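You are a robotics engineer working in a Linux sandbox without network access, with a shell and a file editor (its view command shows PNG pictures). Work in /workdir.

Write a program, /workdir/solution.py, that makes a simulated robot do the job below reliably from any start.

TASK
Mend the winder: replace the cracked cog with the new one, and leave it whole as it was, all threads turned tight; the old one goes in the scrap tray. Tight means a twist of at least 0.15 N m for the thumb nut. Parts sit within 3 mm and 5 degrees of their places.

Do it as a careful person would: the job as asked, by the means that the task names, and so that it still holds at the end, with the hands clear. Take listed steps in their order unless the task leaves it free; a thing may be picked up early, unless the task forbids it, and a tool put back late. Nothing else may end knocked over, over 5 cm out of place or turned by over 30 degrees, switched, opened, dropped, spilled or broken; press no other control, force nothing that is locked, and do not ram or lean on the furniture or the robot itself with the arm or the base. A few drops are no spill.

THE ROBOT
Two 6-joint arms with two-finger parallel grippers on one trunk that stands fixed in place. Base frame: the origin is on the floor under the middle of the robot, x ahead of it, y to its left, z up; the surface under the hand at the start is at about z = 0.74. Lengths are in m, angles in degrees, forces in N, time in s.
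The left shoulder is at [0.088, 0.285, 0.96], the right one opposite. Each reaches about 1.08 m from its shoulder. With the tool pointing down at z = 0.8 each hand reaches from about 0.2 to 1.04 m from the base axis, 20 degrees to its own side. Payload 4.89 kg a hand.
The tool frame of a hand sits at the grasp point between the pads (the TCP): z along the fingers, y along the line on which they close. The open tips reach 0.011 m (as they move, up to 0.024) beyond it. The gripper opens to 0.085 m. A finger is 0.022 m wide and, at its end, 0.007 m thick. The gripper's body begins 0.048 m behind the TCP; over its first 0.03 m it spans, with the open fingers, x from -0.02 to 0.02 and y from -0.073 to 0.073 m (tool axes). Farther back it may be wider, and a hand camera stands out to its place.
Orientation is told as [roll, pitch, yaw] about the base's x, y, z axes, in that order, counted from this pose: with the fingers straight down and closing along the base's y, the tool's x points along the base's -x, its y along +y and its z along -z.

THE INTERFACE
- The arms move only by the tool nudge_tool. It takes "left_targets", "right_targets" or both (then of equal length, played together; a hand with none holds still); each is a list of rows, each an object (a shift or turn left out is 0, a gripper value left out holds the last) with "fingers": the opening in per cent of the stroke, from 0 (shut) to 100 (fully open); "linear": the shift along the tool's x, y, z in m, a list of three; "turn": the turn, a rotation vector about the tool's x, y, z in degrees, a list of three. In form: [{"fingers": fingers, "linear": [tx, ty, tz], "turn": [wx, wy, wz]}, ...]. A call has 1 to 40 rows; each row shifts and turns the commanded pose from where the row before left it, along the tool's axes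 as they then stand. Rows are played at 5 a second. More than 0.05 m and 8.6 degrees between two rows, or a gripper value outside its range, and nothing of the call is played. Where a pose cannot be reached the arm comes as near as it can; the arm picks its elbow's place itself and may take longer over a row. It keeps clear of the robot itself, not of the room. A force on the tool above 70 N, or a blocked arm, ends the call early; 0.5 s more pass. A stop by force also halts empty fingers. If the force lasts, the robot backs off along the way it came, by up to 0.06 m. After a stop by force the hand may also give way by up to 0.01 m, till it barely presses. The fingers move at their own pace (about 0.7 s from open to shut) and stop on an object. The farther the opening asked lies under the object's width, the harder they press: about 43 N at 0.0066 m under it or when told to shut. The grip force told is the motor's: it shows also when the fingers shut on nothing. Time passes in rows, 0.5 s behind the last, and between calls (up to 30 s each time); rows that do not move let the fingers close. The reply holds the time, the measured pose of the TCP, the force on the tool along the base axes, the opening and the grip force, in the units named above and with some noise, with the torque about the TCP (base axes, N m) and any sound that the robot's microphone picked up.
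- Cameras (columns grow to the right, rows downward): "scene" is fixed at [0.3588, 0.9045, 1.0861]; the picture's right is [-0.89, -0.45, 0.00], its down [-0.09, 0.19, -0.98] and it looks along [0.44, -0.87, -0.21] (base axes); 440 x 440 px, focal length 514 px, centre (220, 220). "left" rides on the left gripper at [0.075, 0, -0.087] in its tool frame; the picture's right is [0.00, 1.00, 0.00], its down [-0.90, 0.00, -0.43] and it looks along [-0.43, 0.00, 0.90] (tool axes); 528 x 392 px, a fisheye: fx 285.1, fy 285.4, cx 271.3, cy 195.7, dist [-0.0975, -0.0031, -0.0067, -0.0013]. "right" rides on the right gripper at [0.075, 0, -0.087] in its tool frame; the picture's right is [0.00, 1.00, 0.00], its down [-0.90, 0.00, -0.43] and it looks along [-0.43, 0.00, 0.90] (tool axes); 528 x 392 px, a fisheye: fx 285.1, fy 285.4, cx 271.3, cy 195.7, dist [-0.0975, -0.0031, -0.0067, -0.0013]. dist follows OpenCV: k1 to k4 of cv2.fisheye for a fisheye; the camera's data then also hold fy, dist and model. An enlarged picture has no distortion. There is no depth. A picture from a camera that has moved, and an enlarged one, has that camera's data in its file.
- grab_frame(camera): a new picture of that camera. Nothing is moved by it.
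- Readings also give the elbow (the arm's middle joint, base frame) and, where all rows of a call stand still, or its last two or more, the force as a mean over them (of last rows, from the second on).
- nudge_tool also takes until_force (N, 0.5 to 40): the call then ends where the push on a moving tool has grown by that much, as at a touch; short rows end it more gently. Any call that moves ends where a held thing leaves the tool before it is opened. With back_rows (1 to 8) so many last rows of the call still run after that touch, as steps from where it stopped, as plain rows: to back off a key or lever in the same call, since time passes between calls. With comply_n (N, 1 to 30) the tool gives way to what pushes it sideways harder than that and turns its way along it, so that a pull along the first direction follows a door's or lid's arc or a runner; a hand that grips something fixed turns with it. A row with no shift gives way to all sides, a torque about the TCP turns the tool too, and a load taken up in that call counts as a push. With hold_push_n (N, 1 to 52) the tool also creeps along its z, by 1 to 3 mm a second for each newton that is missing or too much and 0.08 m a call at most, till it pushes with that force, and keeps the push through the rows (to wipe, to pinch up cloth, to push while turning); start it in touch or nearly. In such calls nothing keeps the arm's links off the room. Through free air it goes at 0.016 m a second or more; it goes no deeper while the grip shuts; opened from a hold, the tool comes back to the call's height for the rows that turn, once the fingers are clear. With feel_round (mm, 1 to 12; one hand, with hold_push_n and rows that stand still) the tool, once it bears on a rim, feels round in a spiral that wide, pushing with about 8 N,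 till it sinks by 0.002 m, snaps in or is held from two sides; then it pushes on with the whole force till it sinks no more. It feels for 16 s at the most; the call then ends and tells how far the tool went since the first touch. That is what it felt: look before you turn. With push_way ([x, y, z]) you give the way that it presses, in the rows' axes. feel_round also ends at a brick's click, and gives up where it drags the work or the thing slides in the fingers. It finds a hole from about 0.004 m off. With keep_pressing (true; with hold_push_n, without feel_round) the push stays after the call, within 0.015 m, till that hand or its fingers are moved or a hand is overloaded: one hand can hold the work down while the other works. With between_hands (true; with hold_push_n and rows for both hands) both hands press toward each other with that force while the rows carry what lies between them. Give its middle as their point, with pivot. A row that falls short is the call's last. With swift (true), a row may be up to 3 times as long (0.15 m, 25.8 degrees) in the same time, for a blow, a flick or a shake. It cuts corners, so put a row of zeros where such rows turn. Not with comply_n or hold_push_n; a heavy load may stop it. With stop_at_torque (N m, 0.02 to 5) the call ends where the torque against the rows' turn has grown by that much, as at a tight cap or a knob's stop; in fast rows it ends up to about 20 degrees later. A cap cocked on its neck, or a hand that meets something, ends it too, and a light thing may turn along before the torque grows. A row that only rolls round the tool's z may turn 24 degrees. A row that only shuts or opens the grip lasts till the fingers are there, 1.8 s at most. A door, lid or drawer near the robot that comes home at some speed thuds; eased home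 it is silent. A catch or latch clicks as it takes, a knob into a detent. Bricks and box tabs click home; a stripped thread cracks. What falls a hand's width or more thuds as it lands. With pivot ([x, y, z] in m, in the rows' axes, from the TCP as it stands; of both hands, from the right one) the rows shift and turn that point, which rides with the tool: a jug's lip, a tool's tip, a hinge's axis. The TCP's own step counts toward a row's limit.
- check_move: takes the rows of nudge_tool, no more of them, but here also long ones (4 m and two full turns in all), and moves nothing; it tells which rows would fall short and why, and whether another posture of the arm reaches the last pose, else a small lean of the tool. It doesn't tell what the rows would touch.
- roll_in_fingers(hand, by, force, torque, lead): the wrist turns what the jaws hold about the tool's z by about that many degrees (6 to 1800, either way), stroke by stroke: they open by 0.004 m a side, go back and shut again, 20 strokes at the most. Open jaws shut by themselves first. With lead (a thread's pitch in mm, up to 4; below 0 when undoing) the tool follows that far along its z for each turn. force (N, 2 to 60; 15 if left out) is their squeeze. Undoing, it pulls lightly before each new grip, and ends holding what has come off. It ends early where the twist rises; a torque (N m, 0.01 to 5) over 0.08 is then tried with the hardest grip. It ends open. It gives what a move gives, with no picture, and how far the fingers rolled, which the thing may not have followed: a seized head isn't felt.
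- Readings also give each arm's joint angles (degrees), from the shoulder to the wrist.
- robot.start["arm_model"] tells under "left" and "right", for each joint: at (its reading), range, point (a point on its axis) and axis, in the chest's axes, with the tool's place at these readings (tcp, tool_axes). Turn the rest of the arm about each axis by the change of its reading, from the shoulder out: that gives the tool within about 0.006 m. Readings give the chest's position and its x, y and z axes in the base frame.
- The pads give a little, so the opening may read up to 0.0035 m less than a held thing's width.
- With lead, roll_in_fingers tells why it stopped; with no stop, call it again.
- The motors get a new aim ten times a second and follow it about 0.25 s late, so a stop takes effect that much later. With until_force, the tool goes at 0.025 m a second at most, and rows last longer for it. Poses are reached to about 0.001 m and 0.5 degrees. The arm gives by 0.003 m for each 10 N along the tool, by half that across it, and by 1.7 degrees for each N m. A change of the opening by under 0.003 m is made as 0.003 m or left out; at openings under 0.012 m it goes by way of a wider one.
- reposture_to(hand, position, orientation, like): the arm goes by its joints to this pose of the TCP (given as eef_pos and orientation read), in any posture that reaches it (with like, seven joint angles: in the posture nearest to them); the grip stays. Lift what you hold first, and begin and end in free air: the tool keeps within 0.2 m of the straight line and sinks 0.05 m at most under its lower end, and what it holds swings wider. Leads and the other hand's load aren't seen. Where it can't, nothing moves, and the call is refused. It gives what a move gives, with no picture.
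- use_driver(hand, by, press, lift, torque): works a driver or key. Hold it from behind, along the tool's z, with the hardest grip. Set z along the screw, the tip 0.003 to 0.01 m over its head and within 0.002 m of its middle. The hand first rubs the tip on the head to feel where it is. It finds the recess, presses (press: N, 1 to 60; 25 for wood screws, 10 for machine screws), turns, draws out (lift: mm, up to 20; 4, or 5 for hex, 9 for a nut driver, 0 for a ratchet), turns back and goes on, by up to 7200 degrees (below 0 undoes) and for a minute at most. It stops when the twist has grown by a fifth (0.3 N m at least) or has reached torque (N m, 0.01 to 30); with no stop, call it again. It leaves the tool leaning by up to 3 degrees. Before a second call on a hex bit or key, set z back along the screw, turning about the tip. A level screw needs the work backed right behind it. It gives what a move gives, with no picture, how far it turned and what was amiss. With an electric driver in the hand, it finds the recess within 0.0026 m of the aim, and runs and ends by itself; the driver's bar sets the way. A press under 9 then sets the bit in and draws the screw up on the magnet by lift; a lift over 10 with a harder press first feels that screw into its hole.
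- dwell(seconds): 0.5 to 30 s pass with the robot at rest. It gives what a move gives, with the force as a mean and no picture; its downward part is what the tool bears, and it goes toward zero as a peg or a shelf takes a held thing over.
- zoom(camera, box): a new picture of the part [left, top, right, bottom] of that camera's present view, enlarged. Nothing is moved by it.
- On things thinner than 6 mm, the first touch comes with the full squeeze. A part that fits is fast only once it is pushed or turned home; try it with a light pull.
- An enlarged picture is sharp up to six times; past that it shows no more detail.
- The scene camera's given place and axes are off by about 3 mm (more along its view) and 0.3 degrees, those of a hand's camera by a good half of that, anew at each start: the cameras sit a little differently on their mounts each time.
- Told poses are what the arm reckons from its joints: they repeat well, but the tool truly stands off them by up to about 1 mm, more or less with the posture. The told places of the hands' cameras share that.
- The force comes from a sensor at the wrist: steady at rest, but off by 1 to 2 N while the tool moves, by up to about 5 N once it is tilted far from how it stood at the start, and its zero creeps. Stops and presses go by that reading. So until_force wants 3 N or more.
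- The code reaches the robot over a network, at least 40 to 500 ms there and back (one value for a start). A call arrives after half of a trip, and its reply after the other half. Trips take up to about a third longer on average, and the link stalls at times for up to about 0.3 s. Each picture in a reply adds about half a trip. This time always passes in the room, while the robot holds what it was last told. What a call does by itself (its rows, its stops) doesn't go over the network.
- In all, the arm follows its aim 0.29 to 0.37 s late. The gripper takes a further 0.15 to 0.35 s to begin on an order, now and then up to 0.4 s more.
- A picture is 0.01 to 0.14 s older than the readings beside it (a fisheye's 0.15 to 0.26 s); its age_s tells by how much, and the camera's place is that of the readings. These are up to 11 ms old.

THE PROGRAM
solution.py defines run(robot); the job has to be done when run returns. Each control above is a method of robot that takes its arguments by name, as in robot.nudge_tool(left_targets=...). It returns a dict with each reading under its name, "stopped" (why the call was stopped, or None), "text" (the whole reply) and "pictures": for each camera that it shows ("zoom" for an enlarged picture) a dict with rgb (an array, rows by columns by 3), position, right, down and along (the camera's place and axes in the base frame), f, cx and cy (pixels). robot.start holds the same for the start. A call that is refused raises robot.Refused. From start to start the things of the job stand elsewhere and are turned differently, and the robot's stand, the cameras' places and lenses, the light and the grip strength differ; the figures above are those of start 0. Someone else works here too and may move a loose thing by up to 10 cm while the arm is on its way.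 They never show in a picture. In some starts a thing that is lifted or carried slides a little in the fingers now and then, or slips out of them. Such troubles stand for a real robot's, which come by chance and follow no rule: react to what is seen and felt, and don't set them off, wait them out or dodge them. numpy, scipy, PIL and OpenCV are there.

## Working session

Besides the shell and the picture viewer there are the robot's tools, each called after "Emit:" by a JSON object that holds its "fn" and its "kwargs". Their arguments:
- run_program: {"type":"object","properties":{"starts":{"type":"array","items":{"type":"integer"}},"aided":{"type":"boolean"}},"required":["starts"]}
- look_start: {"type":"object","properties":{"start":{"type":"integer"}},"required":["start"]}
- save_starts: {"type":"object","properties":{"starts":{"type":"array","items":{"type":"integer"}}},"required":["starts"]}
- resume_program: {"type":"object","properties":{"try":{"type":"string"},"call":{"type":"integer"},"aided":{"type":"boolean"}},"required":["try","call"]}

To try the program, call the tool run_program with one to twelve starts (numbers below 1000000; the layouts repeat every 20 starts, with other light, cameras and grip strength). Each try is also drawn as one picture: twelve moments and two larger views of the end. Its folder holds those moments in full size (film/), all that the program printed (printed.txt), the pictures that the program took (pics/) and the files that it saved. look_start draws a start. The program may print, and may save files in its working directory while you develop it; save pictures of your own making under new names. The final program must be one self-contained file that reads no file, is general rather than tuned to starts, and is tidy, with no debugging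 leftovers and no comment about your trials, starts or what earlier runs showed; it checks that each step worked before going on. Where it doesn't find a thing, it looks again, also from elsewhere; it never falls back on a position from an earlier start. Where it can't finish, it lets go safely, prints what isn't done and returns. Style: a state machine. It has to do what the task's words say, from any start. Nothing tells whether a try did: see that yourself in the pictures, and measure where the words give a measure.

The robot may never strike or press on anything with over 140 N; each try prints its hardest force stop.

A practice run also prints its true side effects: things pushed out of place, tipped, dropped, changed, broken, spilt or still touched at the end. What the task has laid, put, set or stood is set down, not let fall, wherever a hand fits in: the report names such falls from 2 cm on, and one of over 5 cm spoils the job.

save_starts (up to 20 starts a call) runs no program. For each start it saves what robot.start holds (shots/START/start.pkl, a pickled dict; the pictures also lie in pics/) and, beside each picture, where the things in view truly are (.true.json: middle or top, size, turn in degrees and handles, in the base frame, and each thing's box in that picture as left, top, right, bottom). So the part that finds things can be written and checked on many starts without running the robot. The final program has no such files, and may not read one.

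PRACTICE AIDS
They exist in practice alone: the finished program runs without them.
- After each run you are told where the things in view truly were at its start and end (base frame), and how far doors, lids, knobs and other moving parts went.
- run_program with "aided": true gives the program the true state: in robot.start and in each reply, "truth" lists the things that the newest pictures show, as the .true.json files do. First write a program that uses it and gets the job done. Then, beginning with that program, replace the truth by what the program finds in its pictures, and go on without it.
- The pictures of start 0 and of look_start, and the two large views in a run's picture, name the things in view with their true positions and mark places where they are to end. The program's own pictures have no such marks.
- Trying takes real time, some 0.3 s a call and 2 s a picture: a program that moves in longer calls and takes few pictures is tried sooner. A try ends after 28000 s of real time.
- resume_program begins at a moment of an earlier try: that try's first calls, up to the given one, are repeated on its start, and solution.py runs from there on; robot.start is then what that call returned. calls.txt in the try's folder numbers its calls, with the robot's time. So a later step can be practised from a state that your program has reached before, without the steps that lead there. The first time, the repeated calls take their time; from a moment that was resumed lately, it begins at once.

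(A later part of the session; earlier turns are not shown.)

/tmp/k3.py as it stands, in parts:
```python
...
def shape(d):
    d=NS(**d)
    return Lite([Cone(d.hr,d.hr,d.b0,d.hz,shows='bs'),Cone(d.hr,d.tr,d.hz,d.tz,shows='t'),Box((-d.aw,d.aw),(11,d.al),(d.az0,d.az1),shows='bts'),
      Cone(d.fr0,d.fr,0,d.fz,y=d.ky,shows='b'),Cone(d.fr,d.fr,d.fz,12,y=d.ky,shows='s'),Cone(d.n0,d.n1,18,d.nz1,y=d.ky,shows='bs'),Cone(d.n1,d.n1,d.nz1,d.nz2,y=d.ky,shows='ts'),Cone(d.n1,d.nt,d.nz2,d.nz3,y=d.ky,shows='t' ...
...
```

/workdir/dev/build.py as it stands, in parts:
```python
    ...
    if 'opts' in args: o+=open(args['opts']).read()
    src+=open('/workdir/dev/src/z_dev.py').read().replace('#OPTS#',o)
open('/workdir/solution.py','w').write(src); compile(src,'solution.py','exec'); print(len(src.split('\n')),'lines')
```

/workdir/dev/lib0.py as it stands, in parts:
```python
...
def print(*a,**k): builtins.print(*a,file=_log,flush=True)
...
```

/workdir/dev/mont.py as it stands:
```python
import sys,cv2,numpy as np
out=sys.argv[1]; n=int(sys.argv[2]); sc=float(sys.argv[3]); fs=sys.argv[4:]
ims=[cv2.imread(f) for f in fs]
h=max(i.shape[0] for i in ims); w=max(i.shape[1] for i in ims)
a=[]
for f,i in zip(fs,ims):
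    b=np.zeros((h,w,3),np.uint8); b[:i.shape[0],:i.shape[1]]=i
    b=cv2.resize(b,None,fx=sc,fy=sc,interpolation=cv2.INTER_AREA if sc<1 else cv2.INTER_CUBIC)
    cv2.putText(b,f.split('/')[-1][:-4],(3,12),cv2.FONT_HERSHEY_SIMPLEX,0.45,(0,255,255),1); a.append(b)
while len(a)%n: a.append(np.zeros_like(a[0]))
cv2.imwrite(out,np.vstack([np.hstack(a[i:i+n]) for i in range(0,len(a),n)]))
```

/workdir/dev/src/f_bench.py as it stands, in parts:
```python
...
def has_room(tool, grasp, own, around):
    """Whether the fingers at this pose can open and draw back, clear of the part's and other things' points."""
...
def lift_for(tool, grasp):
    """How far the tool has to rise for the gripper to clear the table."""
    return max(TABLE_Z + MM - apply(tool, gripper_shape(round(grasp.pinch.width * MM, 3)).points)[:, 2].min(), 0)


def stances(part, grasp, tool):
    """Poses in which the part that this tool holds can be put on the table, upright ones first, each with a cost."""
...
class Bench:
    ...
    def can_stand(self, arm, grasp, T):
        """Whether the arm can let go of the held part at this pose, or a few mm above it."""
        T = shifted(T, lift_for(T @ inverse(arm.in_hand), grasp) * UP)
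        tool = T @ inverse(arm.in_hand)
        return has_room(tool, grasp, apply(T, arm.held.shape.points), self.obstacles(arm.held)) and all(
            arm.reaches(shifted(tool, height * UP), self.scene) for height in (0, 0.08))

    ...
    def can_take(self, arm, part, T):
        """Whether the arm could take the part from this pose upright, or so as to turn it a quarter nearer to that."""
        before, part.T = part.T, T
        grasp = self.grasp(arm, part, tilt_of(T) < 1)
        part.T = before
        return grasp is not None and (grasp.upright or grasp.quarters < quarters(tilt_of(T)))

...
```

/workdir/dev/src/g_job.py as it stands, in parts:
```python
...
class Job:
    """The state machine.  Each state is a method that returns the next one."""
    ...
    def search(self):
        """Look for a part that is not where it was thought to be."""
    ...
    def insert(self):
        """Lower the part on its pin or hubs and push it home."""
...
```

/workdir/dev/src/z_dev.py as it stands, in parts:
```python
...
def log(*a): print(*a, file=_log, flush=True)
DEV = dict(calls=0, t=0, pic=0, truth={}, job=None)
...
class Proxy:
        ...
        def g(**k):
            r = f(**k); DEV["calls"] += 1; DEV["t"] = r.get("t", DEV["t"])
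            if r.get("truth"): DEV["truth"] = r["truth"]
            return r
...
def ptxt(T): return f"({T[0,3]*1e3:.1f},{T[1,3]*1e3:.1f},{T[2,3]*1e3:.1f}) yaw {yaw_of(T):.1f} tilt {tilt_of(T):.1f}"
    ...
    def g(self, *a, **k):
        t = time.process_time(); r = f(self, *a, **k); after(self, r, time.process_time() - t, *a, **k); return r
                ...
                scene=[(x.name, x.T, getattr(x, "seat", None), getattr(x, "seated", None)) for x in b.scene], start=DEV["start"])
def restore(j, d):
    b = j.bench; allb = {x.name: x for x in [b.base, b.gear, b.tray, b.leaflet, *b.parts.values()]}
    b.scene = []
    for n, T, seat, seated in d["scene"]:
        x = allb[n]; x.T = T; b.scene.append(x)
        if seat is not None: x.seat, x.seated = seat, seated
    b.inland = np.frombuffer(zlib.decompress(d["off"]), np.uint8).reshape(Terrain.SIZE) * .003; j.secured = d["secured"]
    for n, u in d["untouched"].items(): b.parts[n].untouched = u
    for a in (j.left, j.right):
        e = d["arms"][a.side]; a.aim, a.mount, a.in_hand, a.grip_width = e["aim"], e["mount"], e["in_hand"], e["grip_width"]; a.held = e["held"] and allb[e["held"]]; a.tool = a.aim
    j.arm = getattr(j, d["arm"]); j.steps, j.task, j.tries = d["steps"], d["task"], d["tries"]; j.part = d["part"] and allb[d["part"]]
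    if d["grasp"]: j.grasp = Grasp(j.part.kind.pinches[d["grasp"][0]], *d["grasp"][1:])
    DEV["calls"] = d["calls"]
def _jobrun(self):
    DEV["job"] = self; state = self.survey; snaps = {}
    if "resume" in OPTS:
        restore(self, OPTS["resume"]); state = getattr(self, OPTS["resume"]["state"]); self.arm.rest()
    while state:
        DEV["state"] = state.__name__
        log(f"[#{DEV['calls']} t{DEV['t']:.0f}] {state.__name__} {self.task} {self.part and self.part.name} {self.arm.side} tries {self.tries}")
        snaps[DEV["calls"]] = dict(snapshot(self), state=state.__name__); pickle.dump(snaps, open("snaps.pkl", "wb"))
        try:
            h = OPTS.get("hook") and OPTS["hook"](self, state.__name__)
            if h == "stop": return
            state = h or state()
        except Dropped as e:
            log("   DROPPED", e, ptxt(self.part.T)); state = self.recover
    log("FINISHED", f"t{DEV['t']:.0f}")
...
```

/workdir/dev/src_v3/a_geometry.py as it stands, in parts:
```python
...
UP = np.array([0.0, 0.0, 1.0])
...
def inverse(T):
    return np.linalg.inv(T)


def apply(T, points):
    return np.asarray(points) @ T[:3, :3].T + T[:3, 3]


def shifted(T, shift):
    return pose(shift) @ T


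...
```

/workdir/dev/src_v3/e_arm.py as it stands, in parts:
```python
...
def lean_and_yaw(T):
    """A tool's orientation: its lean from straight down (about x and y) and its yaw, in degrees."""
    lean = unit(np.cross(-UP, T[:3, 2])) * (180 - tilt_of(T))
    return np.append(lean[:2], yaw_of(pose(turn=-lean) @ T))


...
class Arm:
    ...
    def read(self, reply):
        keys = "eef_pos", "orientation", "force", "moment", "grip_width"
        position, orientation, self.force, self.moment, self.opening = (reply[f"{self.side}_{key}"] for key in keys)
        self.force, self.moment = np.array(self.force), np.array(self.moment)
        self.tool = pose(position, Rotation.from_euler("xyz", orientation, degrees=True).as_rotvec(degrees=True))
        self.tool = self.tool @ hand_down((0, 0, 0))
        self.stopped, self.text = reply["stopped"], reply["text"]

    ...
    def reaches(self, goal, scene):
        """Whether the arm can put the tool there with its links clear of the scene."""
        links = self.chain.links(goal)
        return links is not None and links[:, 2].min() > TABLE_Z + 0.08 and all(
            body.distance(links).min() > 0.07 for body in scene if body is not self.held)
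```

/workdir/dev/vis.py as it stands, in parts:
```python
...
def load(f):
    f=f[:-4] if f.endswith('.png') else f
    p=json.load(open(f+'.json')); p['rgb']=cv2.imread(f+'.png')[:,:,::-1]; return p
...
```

Emit:
{"fn": "run_program", "kwargs": {"starts": [20,21,22,23,24,25,26,27,28,29,30,31], "aided": true}}

```text
start 20: the program ran to its end; ended at 1115 s after 475 calls; force stops 0; side effects: none; picture: runs/022_start20/film.png
truly, at the start (base frame, m): large gear middle [0.7, 0.29, 0.785], turned -90.0 degrees; cog middle [0.569, 0.102, 0.761], turned -102.0 degrees; gear cover middle [0.7, 0.26, 0.78], turned -90.0 degrees; yarn core middle [0.7, 0.212, 0.841], turned -90.0 degrees; thumb nut middle [0.7, 0.367, 0.79], turned -90.0 degrees; thumb nut middle [0.7, 0.154, 0.79], turned -90.0 degrees; crank middle [0.7, 0.307, 0.819], turned -90.0 degrees; cracked cog middle [0.7, 0.212, 0.785], turned -90.0 degrees; scrap top [0.738, -0.049, 0.744], turned -56.0 degrees; winder base middle [0.703, 0.243, 0.811], turned -90.0 degrees; scrap tray middle [0.738, -0.049, 0.752], turned -56.0 degrees; leaflet middle [0.939, 0.281, 0.873], turned -92.0 degrees
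truly, at the end (base frame, m): large gear middle [0.7, 0.29, 0.785], turned -89.0 degrees; cog middle [0.569, 0.102, 0.761], turned -102.0 degrees; gear cover middle [0.7, 0.26, 0.78], turned -90.0 degrees; yarn core middle [0.701, 0.211, 0.841], turned 70.0 degrees; thumb nut middle [0.699, 0.367, 0.79], turned -90.0 degrees; thumb nut middle [0.7, 0.154, 0.79], turned -90.0 degrees; crank middle [0.582, 0.276, 0.751], turned -84.0 degrees; cracked cog middle [0.7, 0.212, 0.785], turned -90.0 degrees; scrap top [0.738, -0.049, 0.744], turned -56.0 degrees
Stopped, because there is no free place for the crank. Not done: fit the crank.

start 21: the program ran to its end; ended at 1783 s after 793 calls; force stops 0; side effects: none; picture: runs/022_start21/film.png
truly, at the start (base frame, m): large gear middle [0.65, 0.19, 0.785], turned -90.0 degrees; cog middle [0.541, -0.012, 0.761], turned -110.0 degrees; gear cover middle [0.65, 0.16, 0.78], turned -90.0 degrees; yarn core middle [0.65, 0.112, 0.841], turned -90.0 degrees; thumb nut middle [0.65, 0.267, 0.79], turned -90.0 degrees; thumb nut middle [0.65, 0.054, 0.79], turned -90.0 degrees; crank middle [0.65, 0.207, 0.819], turned -90.0 degrees; cracked cog middle [0.65, 0.112, 0.785], turned -90.0 degrees; scrap top [0.675, -0.082, 0.744], turned 101.0 degrees; scrap tray middle [0.675, -0.082, 0.752], turned 101.0 degrees; leaflet middle [0.864, 0.023, 0.873], turned -90.0 degrees; winder base middle [0.653, 0.143, 0.811], turned -90.0 degrees
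truly, at the end (base frame, m): large gear middle [0.65, 0.189, 0.785], turned -90.0 degrees; cog middle [0.649, 0.112, 0.785], turned -106.0 degrees; gear cover middle [0.649, 0.16, 0.78], turned -90.0 degrees; yarn core middle [0.649, 0.111, 0.841], turned -53.0 degrees; thumb nut middle [0.65, 0.266, 0.79], turned 70.0 degrees; thumb nut middle [0.649, 0.053, 0.79], turned 81.0 degrees; crank middle [0.649, 0.207, 0.819], turned -89.0 degrees; cracked cog middle [0.68, -0.088, 0.758], turned 143.0 degrees; scrap top [0.675, -0.082, 0.744], turned 101.0 degrees

start 22: the simulator could not run this start; take another

start 23: the program ran to its end; ended at 1950 s after 907 calls; force stops 0; side effects: none; picture: runs/022_start23/film.png
truly, at the start (base frame, m): large gear middle [0.75, 0.29, 0.785], turned -90.0 degrees; cog middle [0.751, 0.011, 0.761], turned 106.0 degrees; gear cover middle [0.75, 0.26, 0.78], turned -90.0 degrees; yarn core middle [0.75, 0.212, 0.841], turned -90.0 degrees; thumb nut middle [0.75, 0.367, 0.79], turned -90.0 degrees; thumb nut middle [0.75, 0.154, 0.79], turned -90.0 degrees; crank middle [0.75, 0.307, 0.819], turned -90.0 degrees; scrap top [0.86, -0.079, 0.744], turned -73.0 degrees
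truly, at the end (base frame, m): large gear middle [0.75, 0.29, 0.785], turned -90.0 degrees; gear cover middle [0.75, 0.26, 0.78], turned -90.0 degrees; yarn core middle [0.749, 0.211, 0.841], turned -117.0 degrees; thumb nut middle [0.75, 0.366, 0.79], turned 90.0 degrees; thumb nut middle [0.749, 0.153, 0.79], turned 53.0 degrees; crank middle [0.75, 0.307, 0.819], turned -91.0 degrees; cracked cog middle [0.866, -0.1, 0.758], turned 142.0 degrees; scrap top [0.86, -0.079, 0.744], turned -73.0 degrees

start 24: the program ran to its end; ended at 1761 s after 790 calls; force stops 0; side effects: none; picture: runs/022_start24/film.png
truly, at the start (base frame, m): large gear middle [0.75, 0.14, 0.785], turned -90.0 degrees; cog middle [0.681, -0.099, 0.761], turned -5.0 degrees; gear cover middle [0.75, 0.11, 0.78], turned -90.0 degrees; yarn core middle [0.75, 0.062, 0.841], turned -90.0 degrees; thumb nut middle [0.75, 0.217, 0.79], turned -90.0 degrees; thumb nut middle [0.75, 0.004, 0.79], turned -90.0 degrees; crank middle [0.75, 0.157, 0.819], turned -90.0 degrees; cracked cog middle [0.75, 0.062, 0.785], turned -90.0 degrees; scrap top [0.652, -0.225, 0.744], turned -109.0 degrees; scrap tray middle [0.652, -0.225, 0.752], turned -109.0 degrees; winder base middle [0.753, 0.093, 0.811], turned -90.0 degrees
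truly, at the end (base frame, m): large gear middle [0.749, 0.14, 0.785], turned -90.0 degrees; cog middle [0.749, 0.062, 0.785], turned -1.0 degrees; gear cover middle [0.749, 0.111, 0.78], turned -90.0 degrees; yarn core middle [0.749, 0.062, 0.841], turned -90.0 degrees; thumb nut middle [0.749, 0.217, 0.79], turned 76.0 degrees; thumb nut middle [0.749, 0.004, 0.79], turned 67.0 degrees; crank middle [0.749, 0.157, 0.819], turned -91.0 degrees; cracked cog middle [0.654, -0.219, 0.765], turned -90.0 degrees; scrap top [0.652, -0.225, 0.744], turned -109.0 degrees

start 25: the program ran to its end; ended at 2020 s after 803 calls; force stops 0; side effects: none; picture: runs/022_start25/film.png
truly, at the start (base frame, m): large gear middle [0.7, 0.29, 0.785], turned -90.0 degrees; cog middle [0.729, -0.019, 0.761], turned -164.0 degrees; gear cover middle [0.7, 0.26, 0.78], turned -90.0 degrees; yarn core middle [0.7, 0.212, 0.841], turned -90.0 degrees; thumb nut middle [0.7, 0.367, 0.79], turned -90.0 degrees; thumb nut middle [0.7, 0.154, 0.79], turned -90.0 degrees; crank middle [0.7, 0.307, 0.819], turned -90.0 degrees; cracked cog middle [0.7, 0.212, 0.785], turned -90.0 degrees; scrap top [0.598, 0.014, 0.744], turned -165.0 degrees; scrap tray middle [0.598, 0.014, 0.752], turned -165.0 degrees; winder base middle [0.703, 0.243, 0.811], turned -90.0 degrees; leaflet middle [0.895, 0.113, 0.873], turned -89.0 degrees
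truly, at the end (base frame, m): large gear middle [0.7, 0.29, 0.785], turned -90.0 degrees; cog middle [0.729, -0.019, 0.761], turned -164.0 degrees; gear cover middle [0.7, 0.26, 0.78], turned -90.0 degrees; yarn core middle [0.7, 0.212, 0.841], turned -124.0 degrees; thumb nut middle [0.699, 0.367, 0.79], turned -90.0 degrees; thumb nut middle [0.7, 0.154, 0.79], turned -90.0 degrees; crank middle [0.699, 0.308, 0.819], turned -89.0 degrees; cracked cog middle [0.7, 0.212, 0.785], turned -90.0 degrees; scrap top [0.598, 0.014, 0.744], turned -165.0 degrees
Stopped, because the old cog was not found. Not done: scrap the old cog.

start 26: the program ran to its end; ended at 1950 s after 685 calls; force stops 0; side effects: none; picture: runs/022_start26/film.png
truly, at the start (base frame, m): large gear middle [0.65, 0.14, 0.785], turned -90.0 degrees; cog middle [0.496, 0.054, 0.761], turned -61.0 degrees; gear cover middle [0.65, 0.11, 0.78], turned -90.0 degrees; yarn core middle [0.65, 0.062, 0.841], turned -90.0 degrees; thumb nut middle [0.65, 0.217, 0.79], turned -90.0 degrees; thumb nut middle [0.65, 0.004, 0.79], turned -90.0 degrees; crank middle [0.65, 0.157, 0.819], turned -90.0 degrees; scrap top [0.626, -0.198, 0.744], turned 147.0 degrees; scrap tray middle [0.626, -0.198, 0.752], turned 147.0 degrees; winder base middle [0.653, 0.093, 0.811], turned -90.0 degrees; leaflet middle [0.928, 0.113, 0.873], turned -89.0 degrees
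truly, at the end (base frame, m): large gear middle [0.65, 0.14, 0.785], turned -89.0 degrees; cog middle [0.496, 0.054, 0.761], turned -61.0 degrees; gear cover middle [0.65, 0.11, 0.78], turned -90.0 degrees; yarn core middle [0.65, 0.062, 0.841], turned -65.0 degrees; thumb nut middle [0.649, 0.217, 0.79], turned -90.0 degrees; thumb nut middle [0.65, 0.004, 0.79], turned -90.0 degrees; crank middle [0.65, 0.158, 0.819], turned -91.0 degrees; scrap top [0.626, -0.198, 0.744], turned 147.0 degrees
Stopped, because the old cog was not found. Not done: scrap the old cog.

start 27: the program ran to its end; ended at 1788 s after 816 calls; force stops 0; side effects: none; picture: runs/022_start27/film.png
truly, at the start (base frame, m): large gear middle [0.7, 0.09, 0.785], turned -90.0 degrees; cog middle [0.6, -0.173, 0.761], turned -151.0 degrees; gear cover middle [0.7, 0.06, 0.78], turned -90.0 degrees; yarn core middle [0.7, 0.012, 0.841], turned -90.0 degrees; thumb nut middle [0.7, 0.167, 0.79], turned -90.0 degrees; thumb nut middle [0.7, -0.046, 0.79], turned -90.0 degrees; crank middle [0.7, 0.107, 0.819], turned -90.0 degrees; cracked cog middle [0.7, 0.012, 0.785], turned -90.0 degrees; scrap top [0.769, -0.297, 0.744], turned -90.0 degrees; scrap tray middle [0.769, -0.297, 0.752], turned -90.0 degrees; winder base middle [0.703, 0.043, 0.811], turned -90.0 degrees
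truly, at the end (base frame, m): large gear middle [0.699, 0.09, 0.785], turned -90.0 degrees; cog middle [0.699, 0.011, 0.785], turned -150.0 degrees; gear cover middle [0.699, 0.06, 0.78], turned -90.0 degrees; yarn core middle [0.699, 0.011, 0.841], turned -90.0 degrees; thumb nut middle [0.7, 0.166, 0.79], turned -9.0 degrees; thumb nut middle [0.699, -0.047, 0.79], turned 93.0 degrees; crank middle [0.699, 0.107, 0.819], turned -90.0 degrees; cracked cog middle [0.769, -0.296, 0.765], turned -90.0 degrees; scrap top [0.769, -0.297, 0.744], turned -90.0 degrees

start 28: the program ran to its end; ended at 1767 s after 724 calls; force stops 0; side effects: none; picture: runs/022_start28/film.png
truly, at the start (base frame, m): large gear middle [0.7, 0.19, 0.785], turned -90.0 degrees; cog middle [0.584, 0.103, 0.761], turned 145.0 degrees; gear cover middle [0.7, 0.16, 0.78], turned -90.0 degrees; yarn core middle [0.7, 0.112, 0.841], turned -90.0 degrees; thumb nut middle [0.7, 0.267, 0.79], turned -90.0 degrees; thumb nut middle [0.7, 0.054, 0.79], turned -90.0 degrees; crank middle [0.7, 0.207, 0.819], turned -90.0 degrees; cracked cog middle [0.7, 0.112, 0.785], turned -90.0 degrees; scrap top [0.61, -0.097, 0.744], turned -64.0 degrees; scrap tray middle [0.61, -0.097, 0.752], turned -64.0 degrees; winder base middle [0.703, 0.143, 0.811], turned -90.0 degrees
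truly, at the end (base frame, m): large gear middle [0.699, 0.19, 0.785], turned -90.0 degrees; cog middle [0.584, 0.105, 0.761], turned 145.0 degrees; gear cover middle [0.699, 0.16, 0.78], turned -90.0 degrees; yarn core middle [0.7, 0.112, 0.841], turned -93.0 degrees; thumb nut middle [0.699, 0.267, 0.79], turned -90.0 degrees; thumb nut middle [0.7, 0.054, 0.79], turned -90.0 degrees; crank middle [0.699, 0.208, 0.819], turned -88.0 degrees; cracked cog middle [0.7, 0.112, 0.785], turned -90.0 degrees; scrap top [0.61, -0.097, 0.744], turned -64.0 degrees
Stopped, because the old cog was not found. Not done: scrap the old cog.

start 29: the program ran to its end; ended at 1981 s after 735 calls; force stops 0; side effects: none; picture: runs/022_start29/film.png
truly, at the start (base frame, m): large gear middle [0.8, 0.14, 0.785], turned -90.0 degrees; cog middle [0.813, -0.104, 0.761], turned 122.0 degrees; gear cover middle [0.8, 0.11, 0.78], turned -90.0 degrees; yarn core middle [0.8, 0.062, 0.841], turned -90.0 degrees; thumb nut middle [0.8, 0.217, 0.79], turned -90.0 degrees; thumb nut middle [0.8, 0.004, 0.79], turned -90.0 degrees; crank middle [0.8, 0.157, 0.819], turned -90.0 degrees; cracked cog middle [0.8, 0.062, 0.785], turned -90.0 degrees; scrap top [0.752, -0.245, 0.744], turned -92.0 degrees; scrap tray middle [0.752, -0.245, 0.752], turned -92.0 degrees; winder base middle [0.803, 0.093, 0.811], turned -90.0 degrees
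truly, at the end (base frame, m): large gear middle [0.799, 0.14, 0.785], turned -88.0 degrees; cog middle [0.799, 0.062, 0.785], turned 119.0 degrees; gear cover middle [0.8, 0.11, 0.78], turned -90.0 degrees; yarn core middle [0.799, 0.062, 0.841], turned -35.0 degrees; thumb nut middle [0.8, 0.216, 0.79], turned 56.0 degrees; thumb nut middle [0.799, 0.003, 0.79], turned 57.0 degrees; crank middle [0.8, 0.157, 0.819], turned -92.0 degrees; cracked cog middle [0.75, -0.247, 0.765], turned -90.0 degrees; scrap top [0.752, -0.245, 0.744], turned -92.0 degrees

start 30: the program ran to its end; ended at 1707 s after 673 calls; force stops 0; side effects: none; picture: runs/022_start30/film.png
truly, at the start (base frame, m): large gear middle [0.65, 0.24, 0.785], turned -90.0 degrees; cog middle [0.561, -0.034, 0.761], turned -178.0 degrees; gear cover middle [0.65, 0.21, 0.78], turned -90.0 degrees; yarn core middle [0.65, 0.162, 0.841], turned -90.0 degrees; thumb nut middle [0.65, 0.317, 0.79], turned -90.0 degrees; thumb nut middle [0.65, 0.104, 0.79], turned -90.0 degrees; crank middle [0.65, 0.257, 0.819], turned -90.0 degrees; cracked cog middle [0.65, 0.162, 0.785], turned -90.0 degrees; scrap top [0.731, -0.074, 0.744], turned 122.0 degrees; scrap tray middle [0.731, -0.074, 0.752], turned 122.0 degrees; winder base middle [0.653, 0.193, 0.811], turned -90.0 degrees; leaflet middle [0.963, 0.092, 0.873], turned -80.0 degrees
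truly, at the end (base frame, m): large gear middle [0.65, 0.241, 0.785], turned -90.0 degrees; cog middle [0.561, -0.034, 0.761], turned -178.0 degrees; gear cover middle [0.65, 0.211, 0.78], turned -90.0 degrees; yarn core middle [0.65, 0.163, 0.841], turned -120.0 degrees; thumb nut middle [0.649, 0.318, 0.79], turned -90.0 degrees; thumb nut middle [0.65, 0.105, 0.79], turned -90.0 degrees; crank middle [0.65, 0.258, 0.819], turned -90.0 degrees; cracked cog middle [0.65, 0.163, 0.785], turned -90.0 degrees; scrap top [0.731, -0.074, 0.744], turned 122.0 degrees
Stopped, because the old cog was not found. Not done: scrap the old cog.

start 31: the program ran to its end; ended at 1802 s after 817 calls; force stops 0; side effects: none; picture: runs/022_start31/film.png
truly, at the start (base frame, m): large gear middle [0.75, 0.14, 0.785], turned -90.0 degrees; cog middle [0.63, -0.111, 0.761], turned 146.0 degrees; gear cover middle [0.75, 0.11, 0.78], turned -90.0 degrees; yarn core middle [0.75, 0.062, 0.841], turned -90.0 degrees; thumb nut middle [0.75, 0.217, 0.79], turned -90.0 degrees; thumb nut middle [0.75, 0.004, 0.79], turned -90.0 degrees; crank middle [0.75, 0.157, 0.819], turned -90.0 degrees; cracked cog middle [0.75, 0.062, 0.785], turned -90.0 degrees; scrap top [0.8, -0.163, 0.744], turned 179.0 degrees; scrap tray middle [0.8, -0.163, 0.752], turned 179.0 degrees; winder base middle [0.753, 0.093, 0.811], turned -90.0 degrees
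truly, at the end (base frame, m): large gear middle [0.749, 0.139, 0.785], turned -90.0 degrees; cog middle [0.749, 0.061, 0.785], turned 148.0 degrees; gear cover middle [0.749, 0.11, 0.78], turned -90.0 degrees; yarn core middle [0.749, 0.061, 0.841], turned -32.0 degrees; thumb nut middle [0.75, 0.216, 0.79], turned 67.0 degrees; thumb nut middle [0.749, 0.003, 0.79], turned 168.0 degrees; crank middle [0.75, 0.157, 0.819], turned -90.0 degrees; cracked cog middle [0.799, -0.162, 0.765], turned -90.0 degrees; scrap top [0.8, -0.163, 0.744], turned 179.0 degrees
```

```bash
cd /workdir; cat > dev/events.py <<'E'
import sys,re,glob
for f in sorted(sum([glob.glob(f'runs/{a}/log.txt') for a in sys.argv[1:]],[])):
    out=[]; line=''; odd=False
    for l in open(f):
        m=re.match(r'\[#(\d+) t\d+\] (\w+) (take off|fit|scrap|None) (.*) (left|right) tries (\d+)',l)
        if m:
            st=m[2]
            if st=='next_step':
                if odd: out.append(line)
                line=''; odd=False; continue
            if not line: line=f'  #{m[1]} {m[3]} {m[4]}:'
            if st in('search','back_off','slide_out','recover') and m[3]!='None': odd=True
            if st not in('judge','deliver','step_done','lift','recover'): line+=' '+{'locate':'L','take':'T','put_down':'P','fit_part':'F','search':'S','insert':'I','check_seat':'C','snap_home':'snap','start_thread':'thr'}.get(st,st)+('r' if m[5]=='right' else '')
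        elif 'DROPPED' in l: line+='!' if 'injected' in l else '!NAT'
        elif l.startswith('    identify'):
            t=re.search(r'\] (True|False) .*?tilt (\S+) mid.*?(?:TRUE.*tilt (\d+)|$)',l); line+=f"({float(t[2]):.0f}/{t[3]})" if t[1]=='True' else '(x)'
        elif re.match(r'    (measure|grip) .* False',l): line+='[%s?]'%(l.split()[0][0]+l.split()[1][0]); 
        elif l.startswith('    grasp') and 'False ((' in l and not line.endswith('~'): line+='~'
        elif 'Traceback' in l: line+=' CRASH'; odd=True
    if odd: out.append(line)
    print(f.split('/')[1]); print('\n'.join(out))
E
python3 dev/events.py '022*'
```

```text
022_start20
  #31 take off crank: L T P! S(0/0) L T P
  #79 take off core: L T P! S(95/95) L~ T P
  #126 fit core: L T F! S(0/0) L T F I C
  #184 fit crank: L T F! S(23/23) L~ T P L T F I snap C
  #255 take off crank: L T P! S(90/90) L~ T P~
  #304 fit crank: L~ T P! S(90/90) L~ T P L T F I snap C
  #380 take off crank: L T P! S(0/0) L~ T P
  #433 fit crank: L T F! S(90/90) L~ T P
022_start21
  #31 take off crank: L T P! S(1/0) L~ T P
  #78 take off core: L T P! S(110/110) L~ T P
  #126 take off left nut: L T unscrew P! S(0/0) L T P
  #208 take off right nut: L T unscrew P!NAT S(0/0) L T P! S(0/0) L T P
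  #315 take off cover: L T P! S(15/10) L T P!NAT S(15/10) L T P
  #389 scrap old cog: L T scrap! S(106/105)
  #445 fit cover: L T F! S(0/0) L T F I C
  #665 fit crank: L[mo?](105/105) T F! S(106/106) L~ T P~ L~ T P L T F I snap C
022_start22
  #48 take off core: L T P! S(95/95) L~ T P
  #100 take off left nut: L T unscrew P! S(0/0) L T unscrew P
  #187 take off right nut: L T unscrew P! S(1/0) L T P
  #261 take off cover: L T P! S(168/13) L slide_out
022_start23
  #39 take off crank: L T P! S(0/0) L T P
  #91 take off core: L T P! S(95/95) L~ T P
  #140 take off left nut: L T unscrew!NAT S(20/22) L T P! S(180/180) L~ T P~
  #243 take off right nut: L T unscrew P! S(0/0) L T unscrew P
  #327 take off cover: L T P! S(16/16) L T P
  #377 scrap old cog: L T P! S(105/105) L~ Tr scrapr
  #432 fit new cog: Lr[mo?](104/105) T F! S(0/0) L T F I C
  #510 fit cover: L T F! S(5/5) L T F I C
  #640 fit left nut: L~ T P! S(0/0) L T F thr screw C
  #758 fit core: L T F! S(0/0) L T F I C
  #811 fit crank: L T F! S(23/23) L~ T P L T F I snap C
022_start24
  #48 take off core: L T P! S(0/0) L T P
  #98 take off left nut: L T unscrew P! S(179/180) L~ T P~
  #221 take off cover: L T P! S(9/10) L T P
  #267 scrap old cog: L T scrap! S(0/0)
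  #301 fit new cog: L T F! S(4/4) L T F I C
  #383 fit right nut: L T S(0/0) L T F! S(0/0) L T F thr screw C
  #663 fit core: L T F! S(0/0) L T F I C
  #717 fit crank: L T F! S(0/0) L T F I snap C
022_start25
  #31 take off crank: L T P! S(x)(64/64) L~ T P
  #91 take off core: L T P! S(110/110) L~ T P
  #144 fit core: L T F! S(0/0) L T F I C
  #201 fit crank: L T F! S(89/90) L~ T P~ L~ T P L T F I snap C
  #303 take off crank: L T P! S(88/90) L~ T P
  #351 fit crank: L T F! S(90/90) L~ T P~ L~ T P L T F I snap C
  #459 take off crank: L T P! S(90/90) L~ T P
  #504 fit crank: L T F! S(93/93) L~ T P~ L~ T P[gp?][mc?] S(0/0) L T F I snap C
  #641 scrap old cog: L S(x)(x)(x)(x)(x)(x)(x)(x)(x)(x)(x)(x)(x)(x)(x)
022_start26
  #31 take off crank: L T P! S(0/0) L[mc?] S(0/0) L~ T P
  #100 take off core: L T P! S(0/0) L T P
  #152 fit core: L T F! S(94/95) L~ T P L T F I back_off F I back_off P L T F I C
  #260 fit crank: L T F! S(0/0) L T F I snap C
  #317 take off crank: L T P! S(77/90) L~ T P
  #391 take off crank: L T P! S(91/90) L~ T P
  #438 fit crank: L T F! S(0/0) L~ T P L T F I snap C
  #523 scrap old cog: L S(x)(x)(x)(x)(x)(x)(x)(x)(x)(x)(x)(x)(x)(x)(x)
022_start27
  #71 take off left nut: L T unscrew P!NAT S(179/180) L~ T P~
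  #147 take off right nut: L T unscrew P! S(0/0) L T P
  #219 take off cover: L T P! S(0/0) L T P
  #304 fit new cog: Lr T F! S(0/0) L T F I C
  #360 fit cover: L T F! S(16/16) L T F I C
  #413 fit right nut: L T F! S(179/180) L~ T P~ L~ T P L T F thr screw C
  #560 fit left nut: L~ T!NAT S(90/90) L~ T P~! S(179/180) L~ T P~ L~ T P L T F thr screw C
  #722 fit core: L T F! S(0/0) L T F I C
022_start28
  #31 take off crank: L T P! S(0/0) L T P
  #82 take off core: L T P! S(94/95) L~ T P
  #130 fit core: L T F! S(110/109) L~ T P L T F I C
  #205 fit crank: L T F! S(0/0) L~ T P L T F I snap C
  #287 take off crank: L T P! S(0/0) L T P
  #335 fit crank: L T F! S(0/0) L~ T P L[mc?] S(0/0) L T F I snap C
  #431 take off crank: L T P! S(90/90) L~ T P
  #478 fit crank: L T F! S(54/55) L~ T P L T F I snap C
  #562 scrap old cog: L S(x)(x)(x)(x)(x)(x)(x)(x)(x)(x)(x)(x)(x)(x)(x)
022_start29
  #51 take off core: L T P! S(96/95) L~ T P
  #197 take off cover: L T P! S(169/10) L slide_out S(169/10) L slide_out S(169/10) L slide_out S(11/10) L T P
  #301 scrap old cog: L T P! S(0/0) L Tr scrapr
  #353 fit new cog: Lr Tr Pr! Sr(0/0) L T F I C
  #611 fit crank: L T F! S(89/90) L slide_out S(90/90) L~ T P~ L~ T P L T F I snap C
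022_start30
  #31 take off crank: L T P! S(89/90) L~ T P
  #76 take off core: L T P! S(95/95) L~ T P
  #124 fit core: L T F! S(0/0) L T F I C
  #178 fit crank: L T F! S(89/90) L~ T P L T F I snap C
  #261 take off crank: L T P! S(89/90) L~ T P~
  #310 fit crank: L~ T P! S(87/90) L~ T P L T F I snap C
  #387 take off crank: L T S(6/7) L T P! S(0/0) L T P
  #511 scrap old cog: L S(x)(x)(x)(x)(x)(x)(x)(x)(x)(x)(x)(x)(x)(x)(x)
022_start31
  #51 take off core: L T P! S(95/95) L~ T P
  #99 take off left nut: L T unscrew P! S(0/0) L T unscrew P
  #181 take off right nut: L T unscrew P! S(179/180) L~ T P~
  #262 take off cover: L T P! S(0/0) L T P
  #312 scrap old cog: L T P L[mo?] Sr(0/0) L Tr scrapr! Sr(0/0) L Tr scrapr
  #414 fit new cog: Lr T F! S(0/0) L T F I C
  #472 fit cover: L T F! S(20/21) L T F I C
  #524 fit right nut: L~ T P L T F! S(0/0) L T F thr screw C
  #640 fit left nut: L T F! S(0/0) L T F thr screw C
```

```bash
cd /workdir; grep -v " play#" runs/022_start20/log.txt | tail -32 | cut -c1-230
```

```text
[#433 t976] step_done take off crank left tries 3
[#433 t976] next_step take off crank left tries 3
[#433 t976] locate fit crank left tries 0
    grasp left True ((0, 0, 9), True, array([  0.  ,  -0.  , -91.26])) 0.3s
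    missing p142 [] [0.6, 0.5, 0.53] 0.2s
    grasp left True ((0, 0, 9), True, array([  0.  ,  -0.  , -91.26])) 0.3s
    measure crank p143 True [0.8] (580.4,290.8,740.0) yaw -1.0 tilt 0.0 0.2s
[#437 t983] take fit crank left tries 1
[#442 t992] lift fit crank left tries 1
[#443 t993] deliver fit crank left tries 1
[#443 t993] fit_part fit crank left tries 1
   INJECT row 4
   DROPPED injected (639.9,291.2,807.3) yaw -0.6 tilt 0.2
[#444 t996] recover fit crank left tries 2
[#446 t999] search fit crank left tries 2
    spots crank p144,p145,p146 [[584.0, 277.0, 756.0], [739.0, 301.0, 771.0], [772.0, 339.0, 753.0], [790.0, 1.0, 772.0], [748.0, 30.0, 789.0]] TRUE [582. 276. 751.] yaw -84.0 tilt 90 z [0.734, 0.767] 9.1s
    identify crank p147,p149,p151 spot [584.27 277.01 756.27] True [0.9, 0.84, 0.83, 0.82] rate [1.05] (608.0,261.4,754.4) yaw 6.1 tilt 90.4 mid [582.43 276.56 754.26] seated False TRUE [582. 276. 751.] yaw -84.0 tilt 90 z [0.734,
[#461 t1031] judge fit crank left tries 3
[#461 t1031] locate fit crank left tries 3
    grasp left True None 0.1s
    grasp right True None 0.1s
    grasp left False ((0, 40, 37), False, array([  4.67, -43.1 ,   6.18])) 0.2s
    missing p153 [] [0.65, 0.64, 0.46, 0.67] 0.3s
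    grasp left True None 0.0s
    grasp right True None 0.0s
    grasp left False ((0, 40, 37), False, array([  4.67, -43.1 ,   6.18])) 0.1s
    measure crank p154 True [0.7] (604.9,261.6,754.4) yaw 6.5 tilt 90.4 0.2s
[#465 t1068] take fit crank left tries 4
[#470 t1076] lift fit crank left tries 4
[#471 t1077] deliver fit crank left tries 4
[#471 t1077] put_down fit crank left tries 4
    place False 28.6s
```

```bash
cd /workdir; export OMP_NUM_THREADS=1 OPENBLAS_NUM_THREADS=1; cat > /tmp/snap.py <<'E'
import sys,zlib; sys.path.insert(0,'/tmp')
from h3 import *
_z=open('dev/src/z_dev.py').read(); DEV={}
exec(_z[_z.index('def restore'):_z.index('def _jobrun')])
class R: pass
def job_at(run,call):
    d=pickle.load(open(f'runs/{run}/snaps.pkl','rb'))[call]; r=R(); r.start=d['start']; j=Job(r); restore(j,d); return j
E
cat > /tmp/k6.py <<'E'
import sys; sys.path.insert(0,'/tmp')
from snap import *
j=job_at('022_start20',471); b,arm,g,p=j.bench,j.arm,j.grasp,j.part
print(ptxt(g.T),g.play,apply(inverse(g.T),g.point)*1e3, ptxt(g.T@arm.in_hand))
for c,T in stances(p,g,arm.tool):
    T=shifted(T,(0.58,0.29,0)); tool=T@inverse(arm.in_hand); l=lift_for(tool,g)
    print(f'{c:.2f}',ptxt(T),lean_and_yaw(tool),f'{l*1e3:.1f}',has_room(shifted(tool,l*UP),g,apply(shifted(T,l*UP),p.shape.points),np.ones((1,3))*9),arm.reaches(tool,b.scene),b.can_stand(arm,g,T),b.can_take(arm,p,T))
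E
python3 /tmp/k6.py; tail -12 runs/022_start22/log.txt | cut -c1-250; ls runs/022_start22 | grep -v "^p[0-9]"; awk '/slide_out/{f=1} f' runs/022_start29/log.txt | grep -A4 slide_out | cut -c1-220
```

```text
(16.3,38.1,41.4) yaw -6.6 tilt 133.0 20 [ 8.  0. 15.] (-0.4,0.1,0.1) yaw 0.0 tilt 0.0
0.00 (580.0,290.0,740.0) yaw 13.1 tilt 0.0 [-5.37 46.69  6.57] 0.0 False True False True
0.03 (580.0,290.0,740.0) yaw -16.9 tilt 0.0 [ 18.69  43.12 -23.43] 0.0 False True False True
0.03 (580.0,290.0,740.0) yaw 43.1 tilt 0.0 [-28.    37.75  36.57] 0.0 False True False True
0.06 (580.0,290.0,740.0) yaw -46.9 tilt 0.0 [ 37.75  28.   -53.43] 0.0 False True False True
0.06 (580.0,290.0,740.0) yaw 73.1 tilt 0.0 [-43.12  18.69  66.57] 0.0 False True False True
0.09 (580.0,290.0,740.0) yaw -76.9 tilt 0.0 [ 46.69   5.37 -83.43] 0.0 False True False True
0.09 (580.0,290.0,740.0) yaw 103.1 tilt 0.0 [-46.69  -5.37  96.57] 0.0 False True False True
0.12 (580.0,290.0,740.0) yaw 133.1 tilt 0.0 [-37.75 -28.   126.57] 0.0 False True False True
0.12 (580.0,290.0,740.0) yaw -106.9 tilt 0.0 [  43.12  -18.69 -113.43] 0.0 False True False True
0.90 (580.0,290.0,752.8) yaw 6.5 tilt 90.0 [  4.5  -42.77   6.64] 1.4 False True False True
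0.93 (580.0,290.0,752.8) yaw -23.5 tilt 90.0 [-17.49 -39.29 -23.36] 1.4 False True False True
0.93 (580.0,290.0,752.8) yaw 36.5 tilt 90.0 [ 25.28 -34.79  36.64] 1.4 False True False True
0.96 (580.0,290.0,752.8) yaw -53.5 tilt 90.0 [-34.79 -25.28 -53.36] 1.4 False True False True
0.96 (580.0,290.0,752.8) yaw 66.5 tilt 90.0 [ 39.29 -17.49  66.64] 1.4 False True False True
0.99 (580.0,290.0,752.8) yaw 96.5 tilt 90.0 [42.77  4.5  96.64] 1.4 False True False True
0.99 (580.0,290.0,752.8) yaw -83.5 tilt 90.0 [-42.77  -4.5  -83.36] 1.4 False True False False
1.02 (580.0,290.0,752.8) yaw 126.5 tilt 90.0 [ 34.79  25.28 126.64] 1.4 False True False True
1.02 (580.0,290.0,752.8) yaw -113.5 tilt 90.0 [ -39.29   17.49 -113.36] 1.4 False True False False
    identify cover p079,p081,p083 spot [646.28 267.47 771.07] True [0.96, 0.96, 0.94, 0.94] rate [0.77] (646.5,251.6,779.3) yaw 1.2 tilt 167.8 mid [646.82 250.74 774.93] seated False TRUE [646. 269. 771.] yaw -89.0 tilt 13 z [0.74, 0.802] 12.0s
[#295 t643] judge take off cover left tries 2
[#295 t643] locate take off cover left tries 2
    grasp left True None 0.1s
    grasp right True None 0.1s
    grasp left False None 136.9s
    grasp right False None 144.8s
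    grasp left True None 0.1s
    grasp right True None 0.1s
    grasp left False None 141.3s
    grasp right False None 145.7s
[#295 t643] slide_out take off cover left tries 3
log.txt
pics
printed.txt
snaps.pkl
solution.py
[#225 t580] slide_out take off cover left tries 3
      play#227 13 {'until_force': 3.5} tool [771.7 177.  807.5] yaw -0.1 e [0. 0. 0.] F [ 0.4 -0.2  0.9] M [0.05 0.05 0.02] w 0.0 stopped in row 13   the force on the tool changed 
      play#228 15 {'until_force': 6} tool [751.6 199.5 807.4] yaw -0.1 e [ 0.46  0.66 -0.14] F [ 1.  -0.7 -0.3] M [0.09 0.12 0.01] w 0.0   
      play#229 4  tool [750.9 199.2 857.6] yaw -0.1 e [-0.33  0.36  0.06] F [ 0.9 -0.1 -0.6] M [0.01 0.14 0.  ] w 0.0   
[#229 t626] search take off cover left tries 3
--
[#244 t664] slide_out take off cover left tries 5
      play#246 13 {'until_force': 3.5} tool [771.7 177.7 807.6] yaw 0.2 e [0. 0. 0.] F [ 0.4 -0.1  1.5] M [0.   0.07 0.01] w 0.0 stopped in row 13   the force on the tool changed 
      play#247 15 {'until_force': 6} tool [750.9 199.1 807.3] yaw 0.2 e [-0.22 -0.43 -0.3 ] F [ 0.8 -0.6  0. ] M [0.06 0.11 0.  ] w 0.0   
      play#248 4  tool [751.  199.4 857.4] yaw 0.2 e [-0.04 -0.04 -0.2 ] F [ 0.9 -0.5 -1. ] M [ 0.06  0.13 -0.02] w 0.0   
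[#248 t710] search take off cover left tries 5
--
[#263 t748] slide_out take off cover left tries 7
      play#265 13 {'until_force': 3.5} tool [769.7 178.8 807.3] yaw 0.0 e [0. 0. 0.] F [ 0.7 -0.5  1. ] M [0.09 0.12 0.  ] w 0.0 stopped in row 13   the force on the tool changed 
      play#266 15 {'until_force': 6} tool [749.  200.9 807.1] yaw 0.0 e [-0.2   0.2  -0.16] F [ 1.1 -0.6 -0.3] M [0.07 0.14 0.  ] w 0.0   
      play#267 4  tool [748.6 201.1 857.3] yaw 0.0 e [-0.6   0.31  0.04] F [ 0.8 -0.6 -1.1] M [ 0.07  0.1  -0.02] w 0.0   
[#267 t794] search take off cover left tries 7
--
[#642 t1712] slide_out fit crank left tries 4
      play#644 13 {'until_force': 3.5} tool [719.7 173.7 789.7] yaw 89.9 e [0. 0. 0.] F [ 0.6 -0.4  2.2] M [ 0.05  0.13 -0.01] w 0.0 stopped in row 13   the force on the tool changed 
      play#645 15 {'until_force': 6} tool [689.6 175.6 789.8] yaw 89.9 e [-0.2   0.05  0.15] F [ 0.9 -0.7  0.2] M [ 0.09  0.14 -0.02] w 0.0   
      play#646 4  tool [689.2 175.7 839.9] yaw 90.0 e [-0.52  0.23  0.25] F [ 1.2 -0.2 -0.3] M [ 0.03  0.16 -0.02] w 0.0   
[#646 t1757] search fit crank left tries 4
```

```bash
cd /workdir; awk '/\[#1[89][0-9] |\[#2[0-5][0-9] /{f=1} /\[#26[0-9] /{f=0} f' runs/022_start26/log.txt | grep -v "grasp\|missing" | cut -c1-200 | sed -n 8,62p; python3 dev/mont.py /tmp/m.png 3 0.8 $(awk '/\[#611 /{f=1} f&&/identify/{split($3,a,","); for(i=1;i<4;i++) printf "runs/022_start29/p%03d.png ", substr(a[i],2)+1; n++} n==2{exit}' runs/022_start29/log.txt)
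```

```text
    grip p076 True [0.59, 0.45, 0.4, 0.24, 0.31, 0.46] off (0.2,1.9,-0.3) yaw -0.0 tilt 0.4 0.4s
      play#198 11 {'until_force': 3.5} tool [495.2 -38.  802.9] yaw 3.8 e [0. 0. 0.] F [-1.5  0.4  3.8] M [-0.09 -0.53  0.1 ] w 33.9 stopped in row 9 ( the force on the tool changed  
      play#200 4  tool [543.7 -33.9 836.1] yaw 3.8 e [-0.2   0.74 -0.47] F [-1.8  0.4  2.7] M [-0.06 -0.61  0.1 ] w 52.8   
    measure core p077 True [0.59] (483.6,-39.3,740.0) yaw -90.1 tilt 0.0 0.1s
[#201 t561] locate fit core left tries 4
    measure new cog p079 True [0.36, 0.86] (496.5,52.5,740.0) yaw -76.3 tilt 0.0 0.4s
    measure core p080 True [0.84] (483.7,-39.6,740.0) yaw -90.1 tilt 0.0 0.1s
[#206 t569] take fit core left tries 5
      play#208 13 {'until_force': 6} tool [484.4 -39.9 806.2] yaw -0.0 e [ 0.71 -0.34 -0.04] F [-0.4 -0.1  0.1] M [ 0.02 -0.09 -0.05] w 53.2   
[#211 t580] lift fit core left tries 5
      play#212 4 {'until_force': 8} tool [483.4 -39.7 817.8] yaw 0.0 e [-0.1  -0.16 -0.43] F [-0.5 -0.2 -0.7] M [ 0.03 -0.11 -0.03] w 33.6   
[#212 t582] deliver fit core left tries 5
[#212 t582] fit_part fit core left tries 5
    measure winder p081,p082 True [0.59] (650.5,109.8,740.0) yaw -0.4 tilt 0.0 0.7s
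    grip p082 True [0.5, 0.36, 0.46, 0.42, 0.39, 0.59] off (0.1,-2.2,-0.2) yaw -0.0 tilt 0.4 0.5s
[#217 t592] insert fit core left tries 6
      play#218 9 {'until_force': 5} tool [652.5  61.3 867.1] yaw 0.0 e [0. 0. 0.] F [-0.6  0.   1.1] M [ 0.01 -0.05 -0.02] w 33.6 stopped in row 8 ( the force on the tool changed  
      play#219 3 {'hold_push_n': 12, 'feel_round': 4} tool [652.2  60.  866.5] yaw 0.6 e [-0.3 -1.3 -0.6] F [0.  2.6 7.7] M [ 0.18 -0.09 -0.05] w 33.6   the left tool went since the first touch: [-0.0
[#219 t613] back_off fit core left tries 6
      play#220 8 {'until_force': 12} tool [651.6  59.5 879. ] yaw -0.2 e [-0.56 -0.52 -3.4 ] F [-0.4 -0.2 -0.1] M [ 0.08 -0.11 -0.04] w 33.6   
[#220 t615] fit_part fit core left tries 6
    measure winder p083,p084 True [0.61] (650.0,109.8,740.0) yaw -0.5 tilt 0.0 0.6s
    grip p084 True [0.51, 0.44, 0.47, 0.42, 0.26, 0.61] off (0.6,-3.6,-0.3) yaw 0.0 tilt 0.4 0.6s
[#227 t626] insert fit core left tries 7
      play#228 8 {'until_force': 5} tool [653.1  62.  866.8] yaw 0.3 e [0. 0. 0.] F [-0.4 -0.4  0.7] M [ 0.02 -0.07 -0.04] w 33.6 stopped in row 8 ( the force on the tool changed  
      play#229 3 {'hold_push_n': 12, 'feel_round': 4} tool [653.   62.1 866.3] yaw -1.4 e [-0.1  0.1 -0.5] F [-3.5 -0.7  8. ] M [ 0.04  0.09 -0.02] w 33.6   the left tool went since the first touch: [
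[#229 t646] back_off fit core left tries 7
      play#230 9 {'until_force': 12} tool [652.8  62.5 879. ] yaw -1.4 e [-0.2   0.37 -3.4 ] F [-0.7 -0.2 -0.8] M [ 0.02 -0.1  -0.04] w 33.6   
[#230 t649] put_down fit core left tries 7
    place (-135.0,-150.0,0.0) yaw -91.0 tilt 0.0 0.4s
    grip p085 True [0.46, 0.47, 0.37, 0.46, 0.28, 0.65] off (0.5,-1.5,-6.5) yaw 0.0 tilt 0.3 0.4s
      play#234 10 {'until_force': 3.5} tool [515.8 -37.9 812.6] yaw -1.5 e [0. 0. 0.] F [-0.7 -0.4  1.1] M [ 0.01 -0.12 -0.01] w 33.6 stopped in row 7 ( the force on the tool changed  
      play#236 5  tool [515.8 -38.  881.6] yaw -1.5 e [-0.36  0.03  0.2 ] F [-0.7 -0.1 -0.7] M [ 0.03 -0.11 -0.03] w 53.2   
    measure core p086 True [0.84] (514.0,-38.6,740.0) yaw -91.5 tilt 0.0 0.1s
[#237 t662] locate fit core left tries 7
      play#238 5  tool [513.6 -38.8 960.3] yaw -0.1 e [-0.34 -0.28  0.29] F [-0.6 -0.3 -0.5] M [ 0.04 -0.11 -0.03] w 85.1   
    measure core p088 True [0.84] (514.3,-38.6,740.0) yaw -91.5 tilt 0.0 0.1s
[#241 t669] take fit core left tries 8
      play#243 13 {'until_force': 6} tool [514.8 -38.5 806.6] yaw -0.1 e [0.49 0.13 0.36] F [-0.6 -0.2 -0.1] M [ 0.01 -0.1  -0.02] w 53.2   
[#248 t683] lift fit core left tries 8
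      play#249 4 {'until_force': 8} tool [514.4 -38.7 818. ] yaw 0.4 e [-0.06 -0.12  0.04] F [-1.  -0.7 -0.2] M [ 0.08 -0.15 -0.05] w 33.9   
[#249 t685] deliver fit core left tries 8
[#249 t685] fit_part fit core left tries 8
    measure winder p089,p090 True [0.62] (650.1,109.9,740.0) yaw -0.5 tilt 0.0 0.5s
    grip p090 True [0.54, 0.62, 0.51, 0.31, 0.28, 0.53] off (0.6,0.2,-0.4) yaw 0.0 tilt 4.4 0.5s
[#254 t695] insert fit core left tries 9
      play#255 8 {'until_force': 5} tool [654.7  62.2 860.2] yaw -0.1 e [0.12 0.21 0.72] F [-0.6 -0.1  2. ] M [ 0.02 -0.11 -0.02] w 33.9   
      play#256 10 {'until_force': 8} tool [654.8  62.  860.2] yaw -0.1 e [0. 0. 0.] F [-0.2  0.2  1.2] M [ 0.   -0.05 -0.02] w 33.9 stopped in row 6 ( the force on the tool changed  
      play#258 5  tool [659.6  61.5 928. ] yaw -0.1 e [-0.48 -0.37 -0.8 ] F [-0.6 -0.3  0.2] M [ 0.03 -0.11 -0.03] w 52.5   
[#258 t704] check_seat fit core left tries 9
    measure winder p091,p092 True [0.58] (649.9,109.8,740.0) yaw -0.4 tilt 0.0 0.6s
    measure core p092 True [0.76] (649.8,61.4,794.0) yaw -0.4 tilt 0.0 0.1s
```

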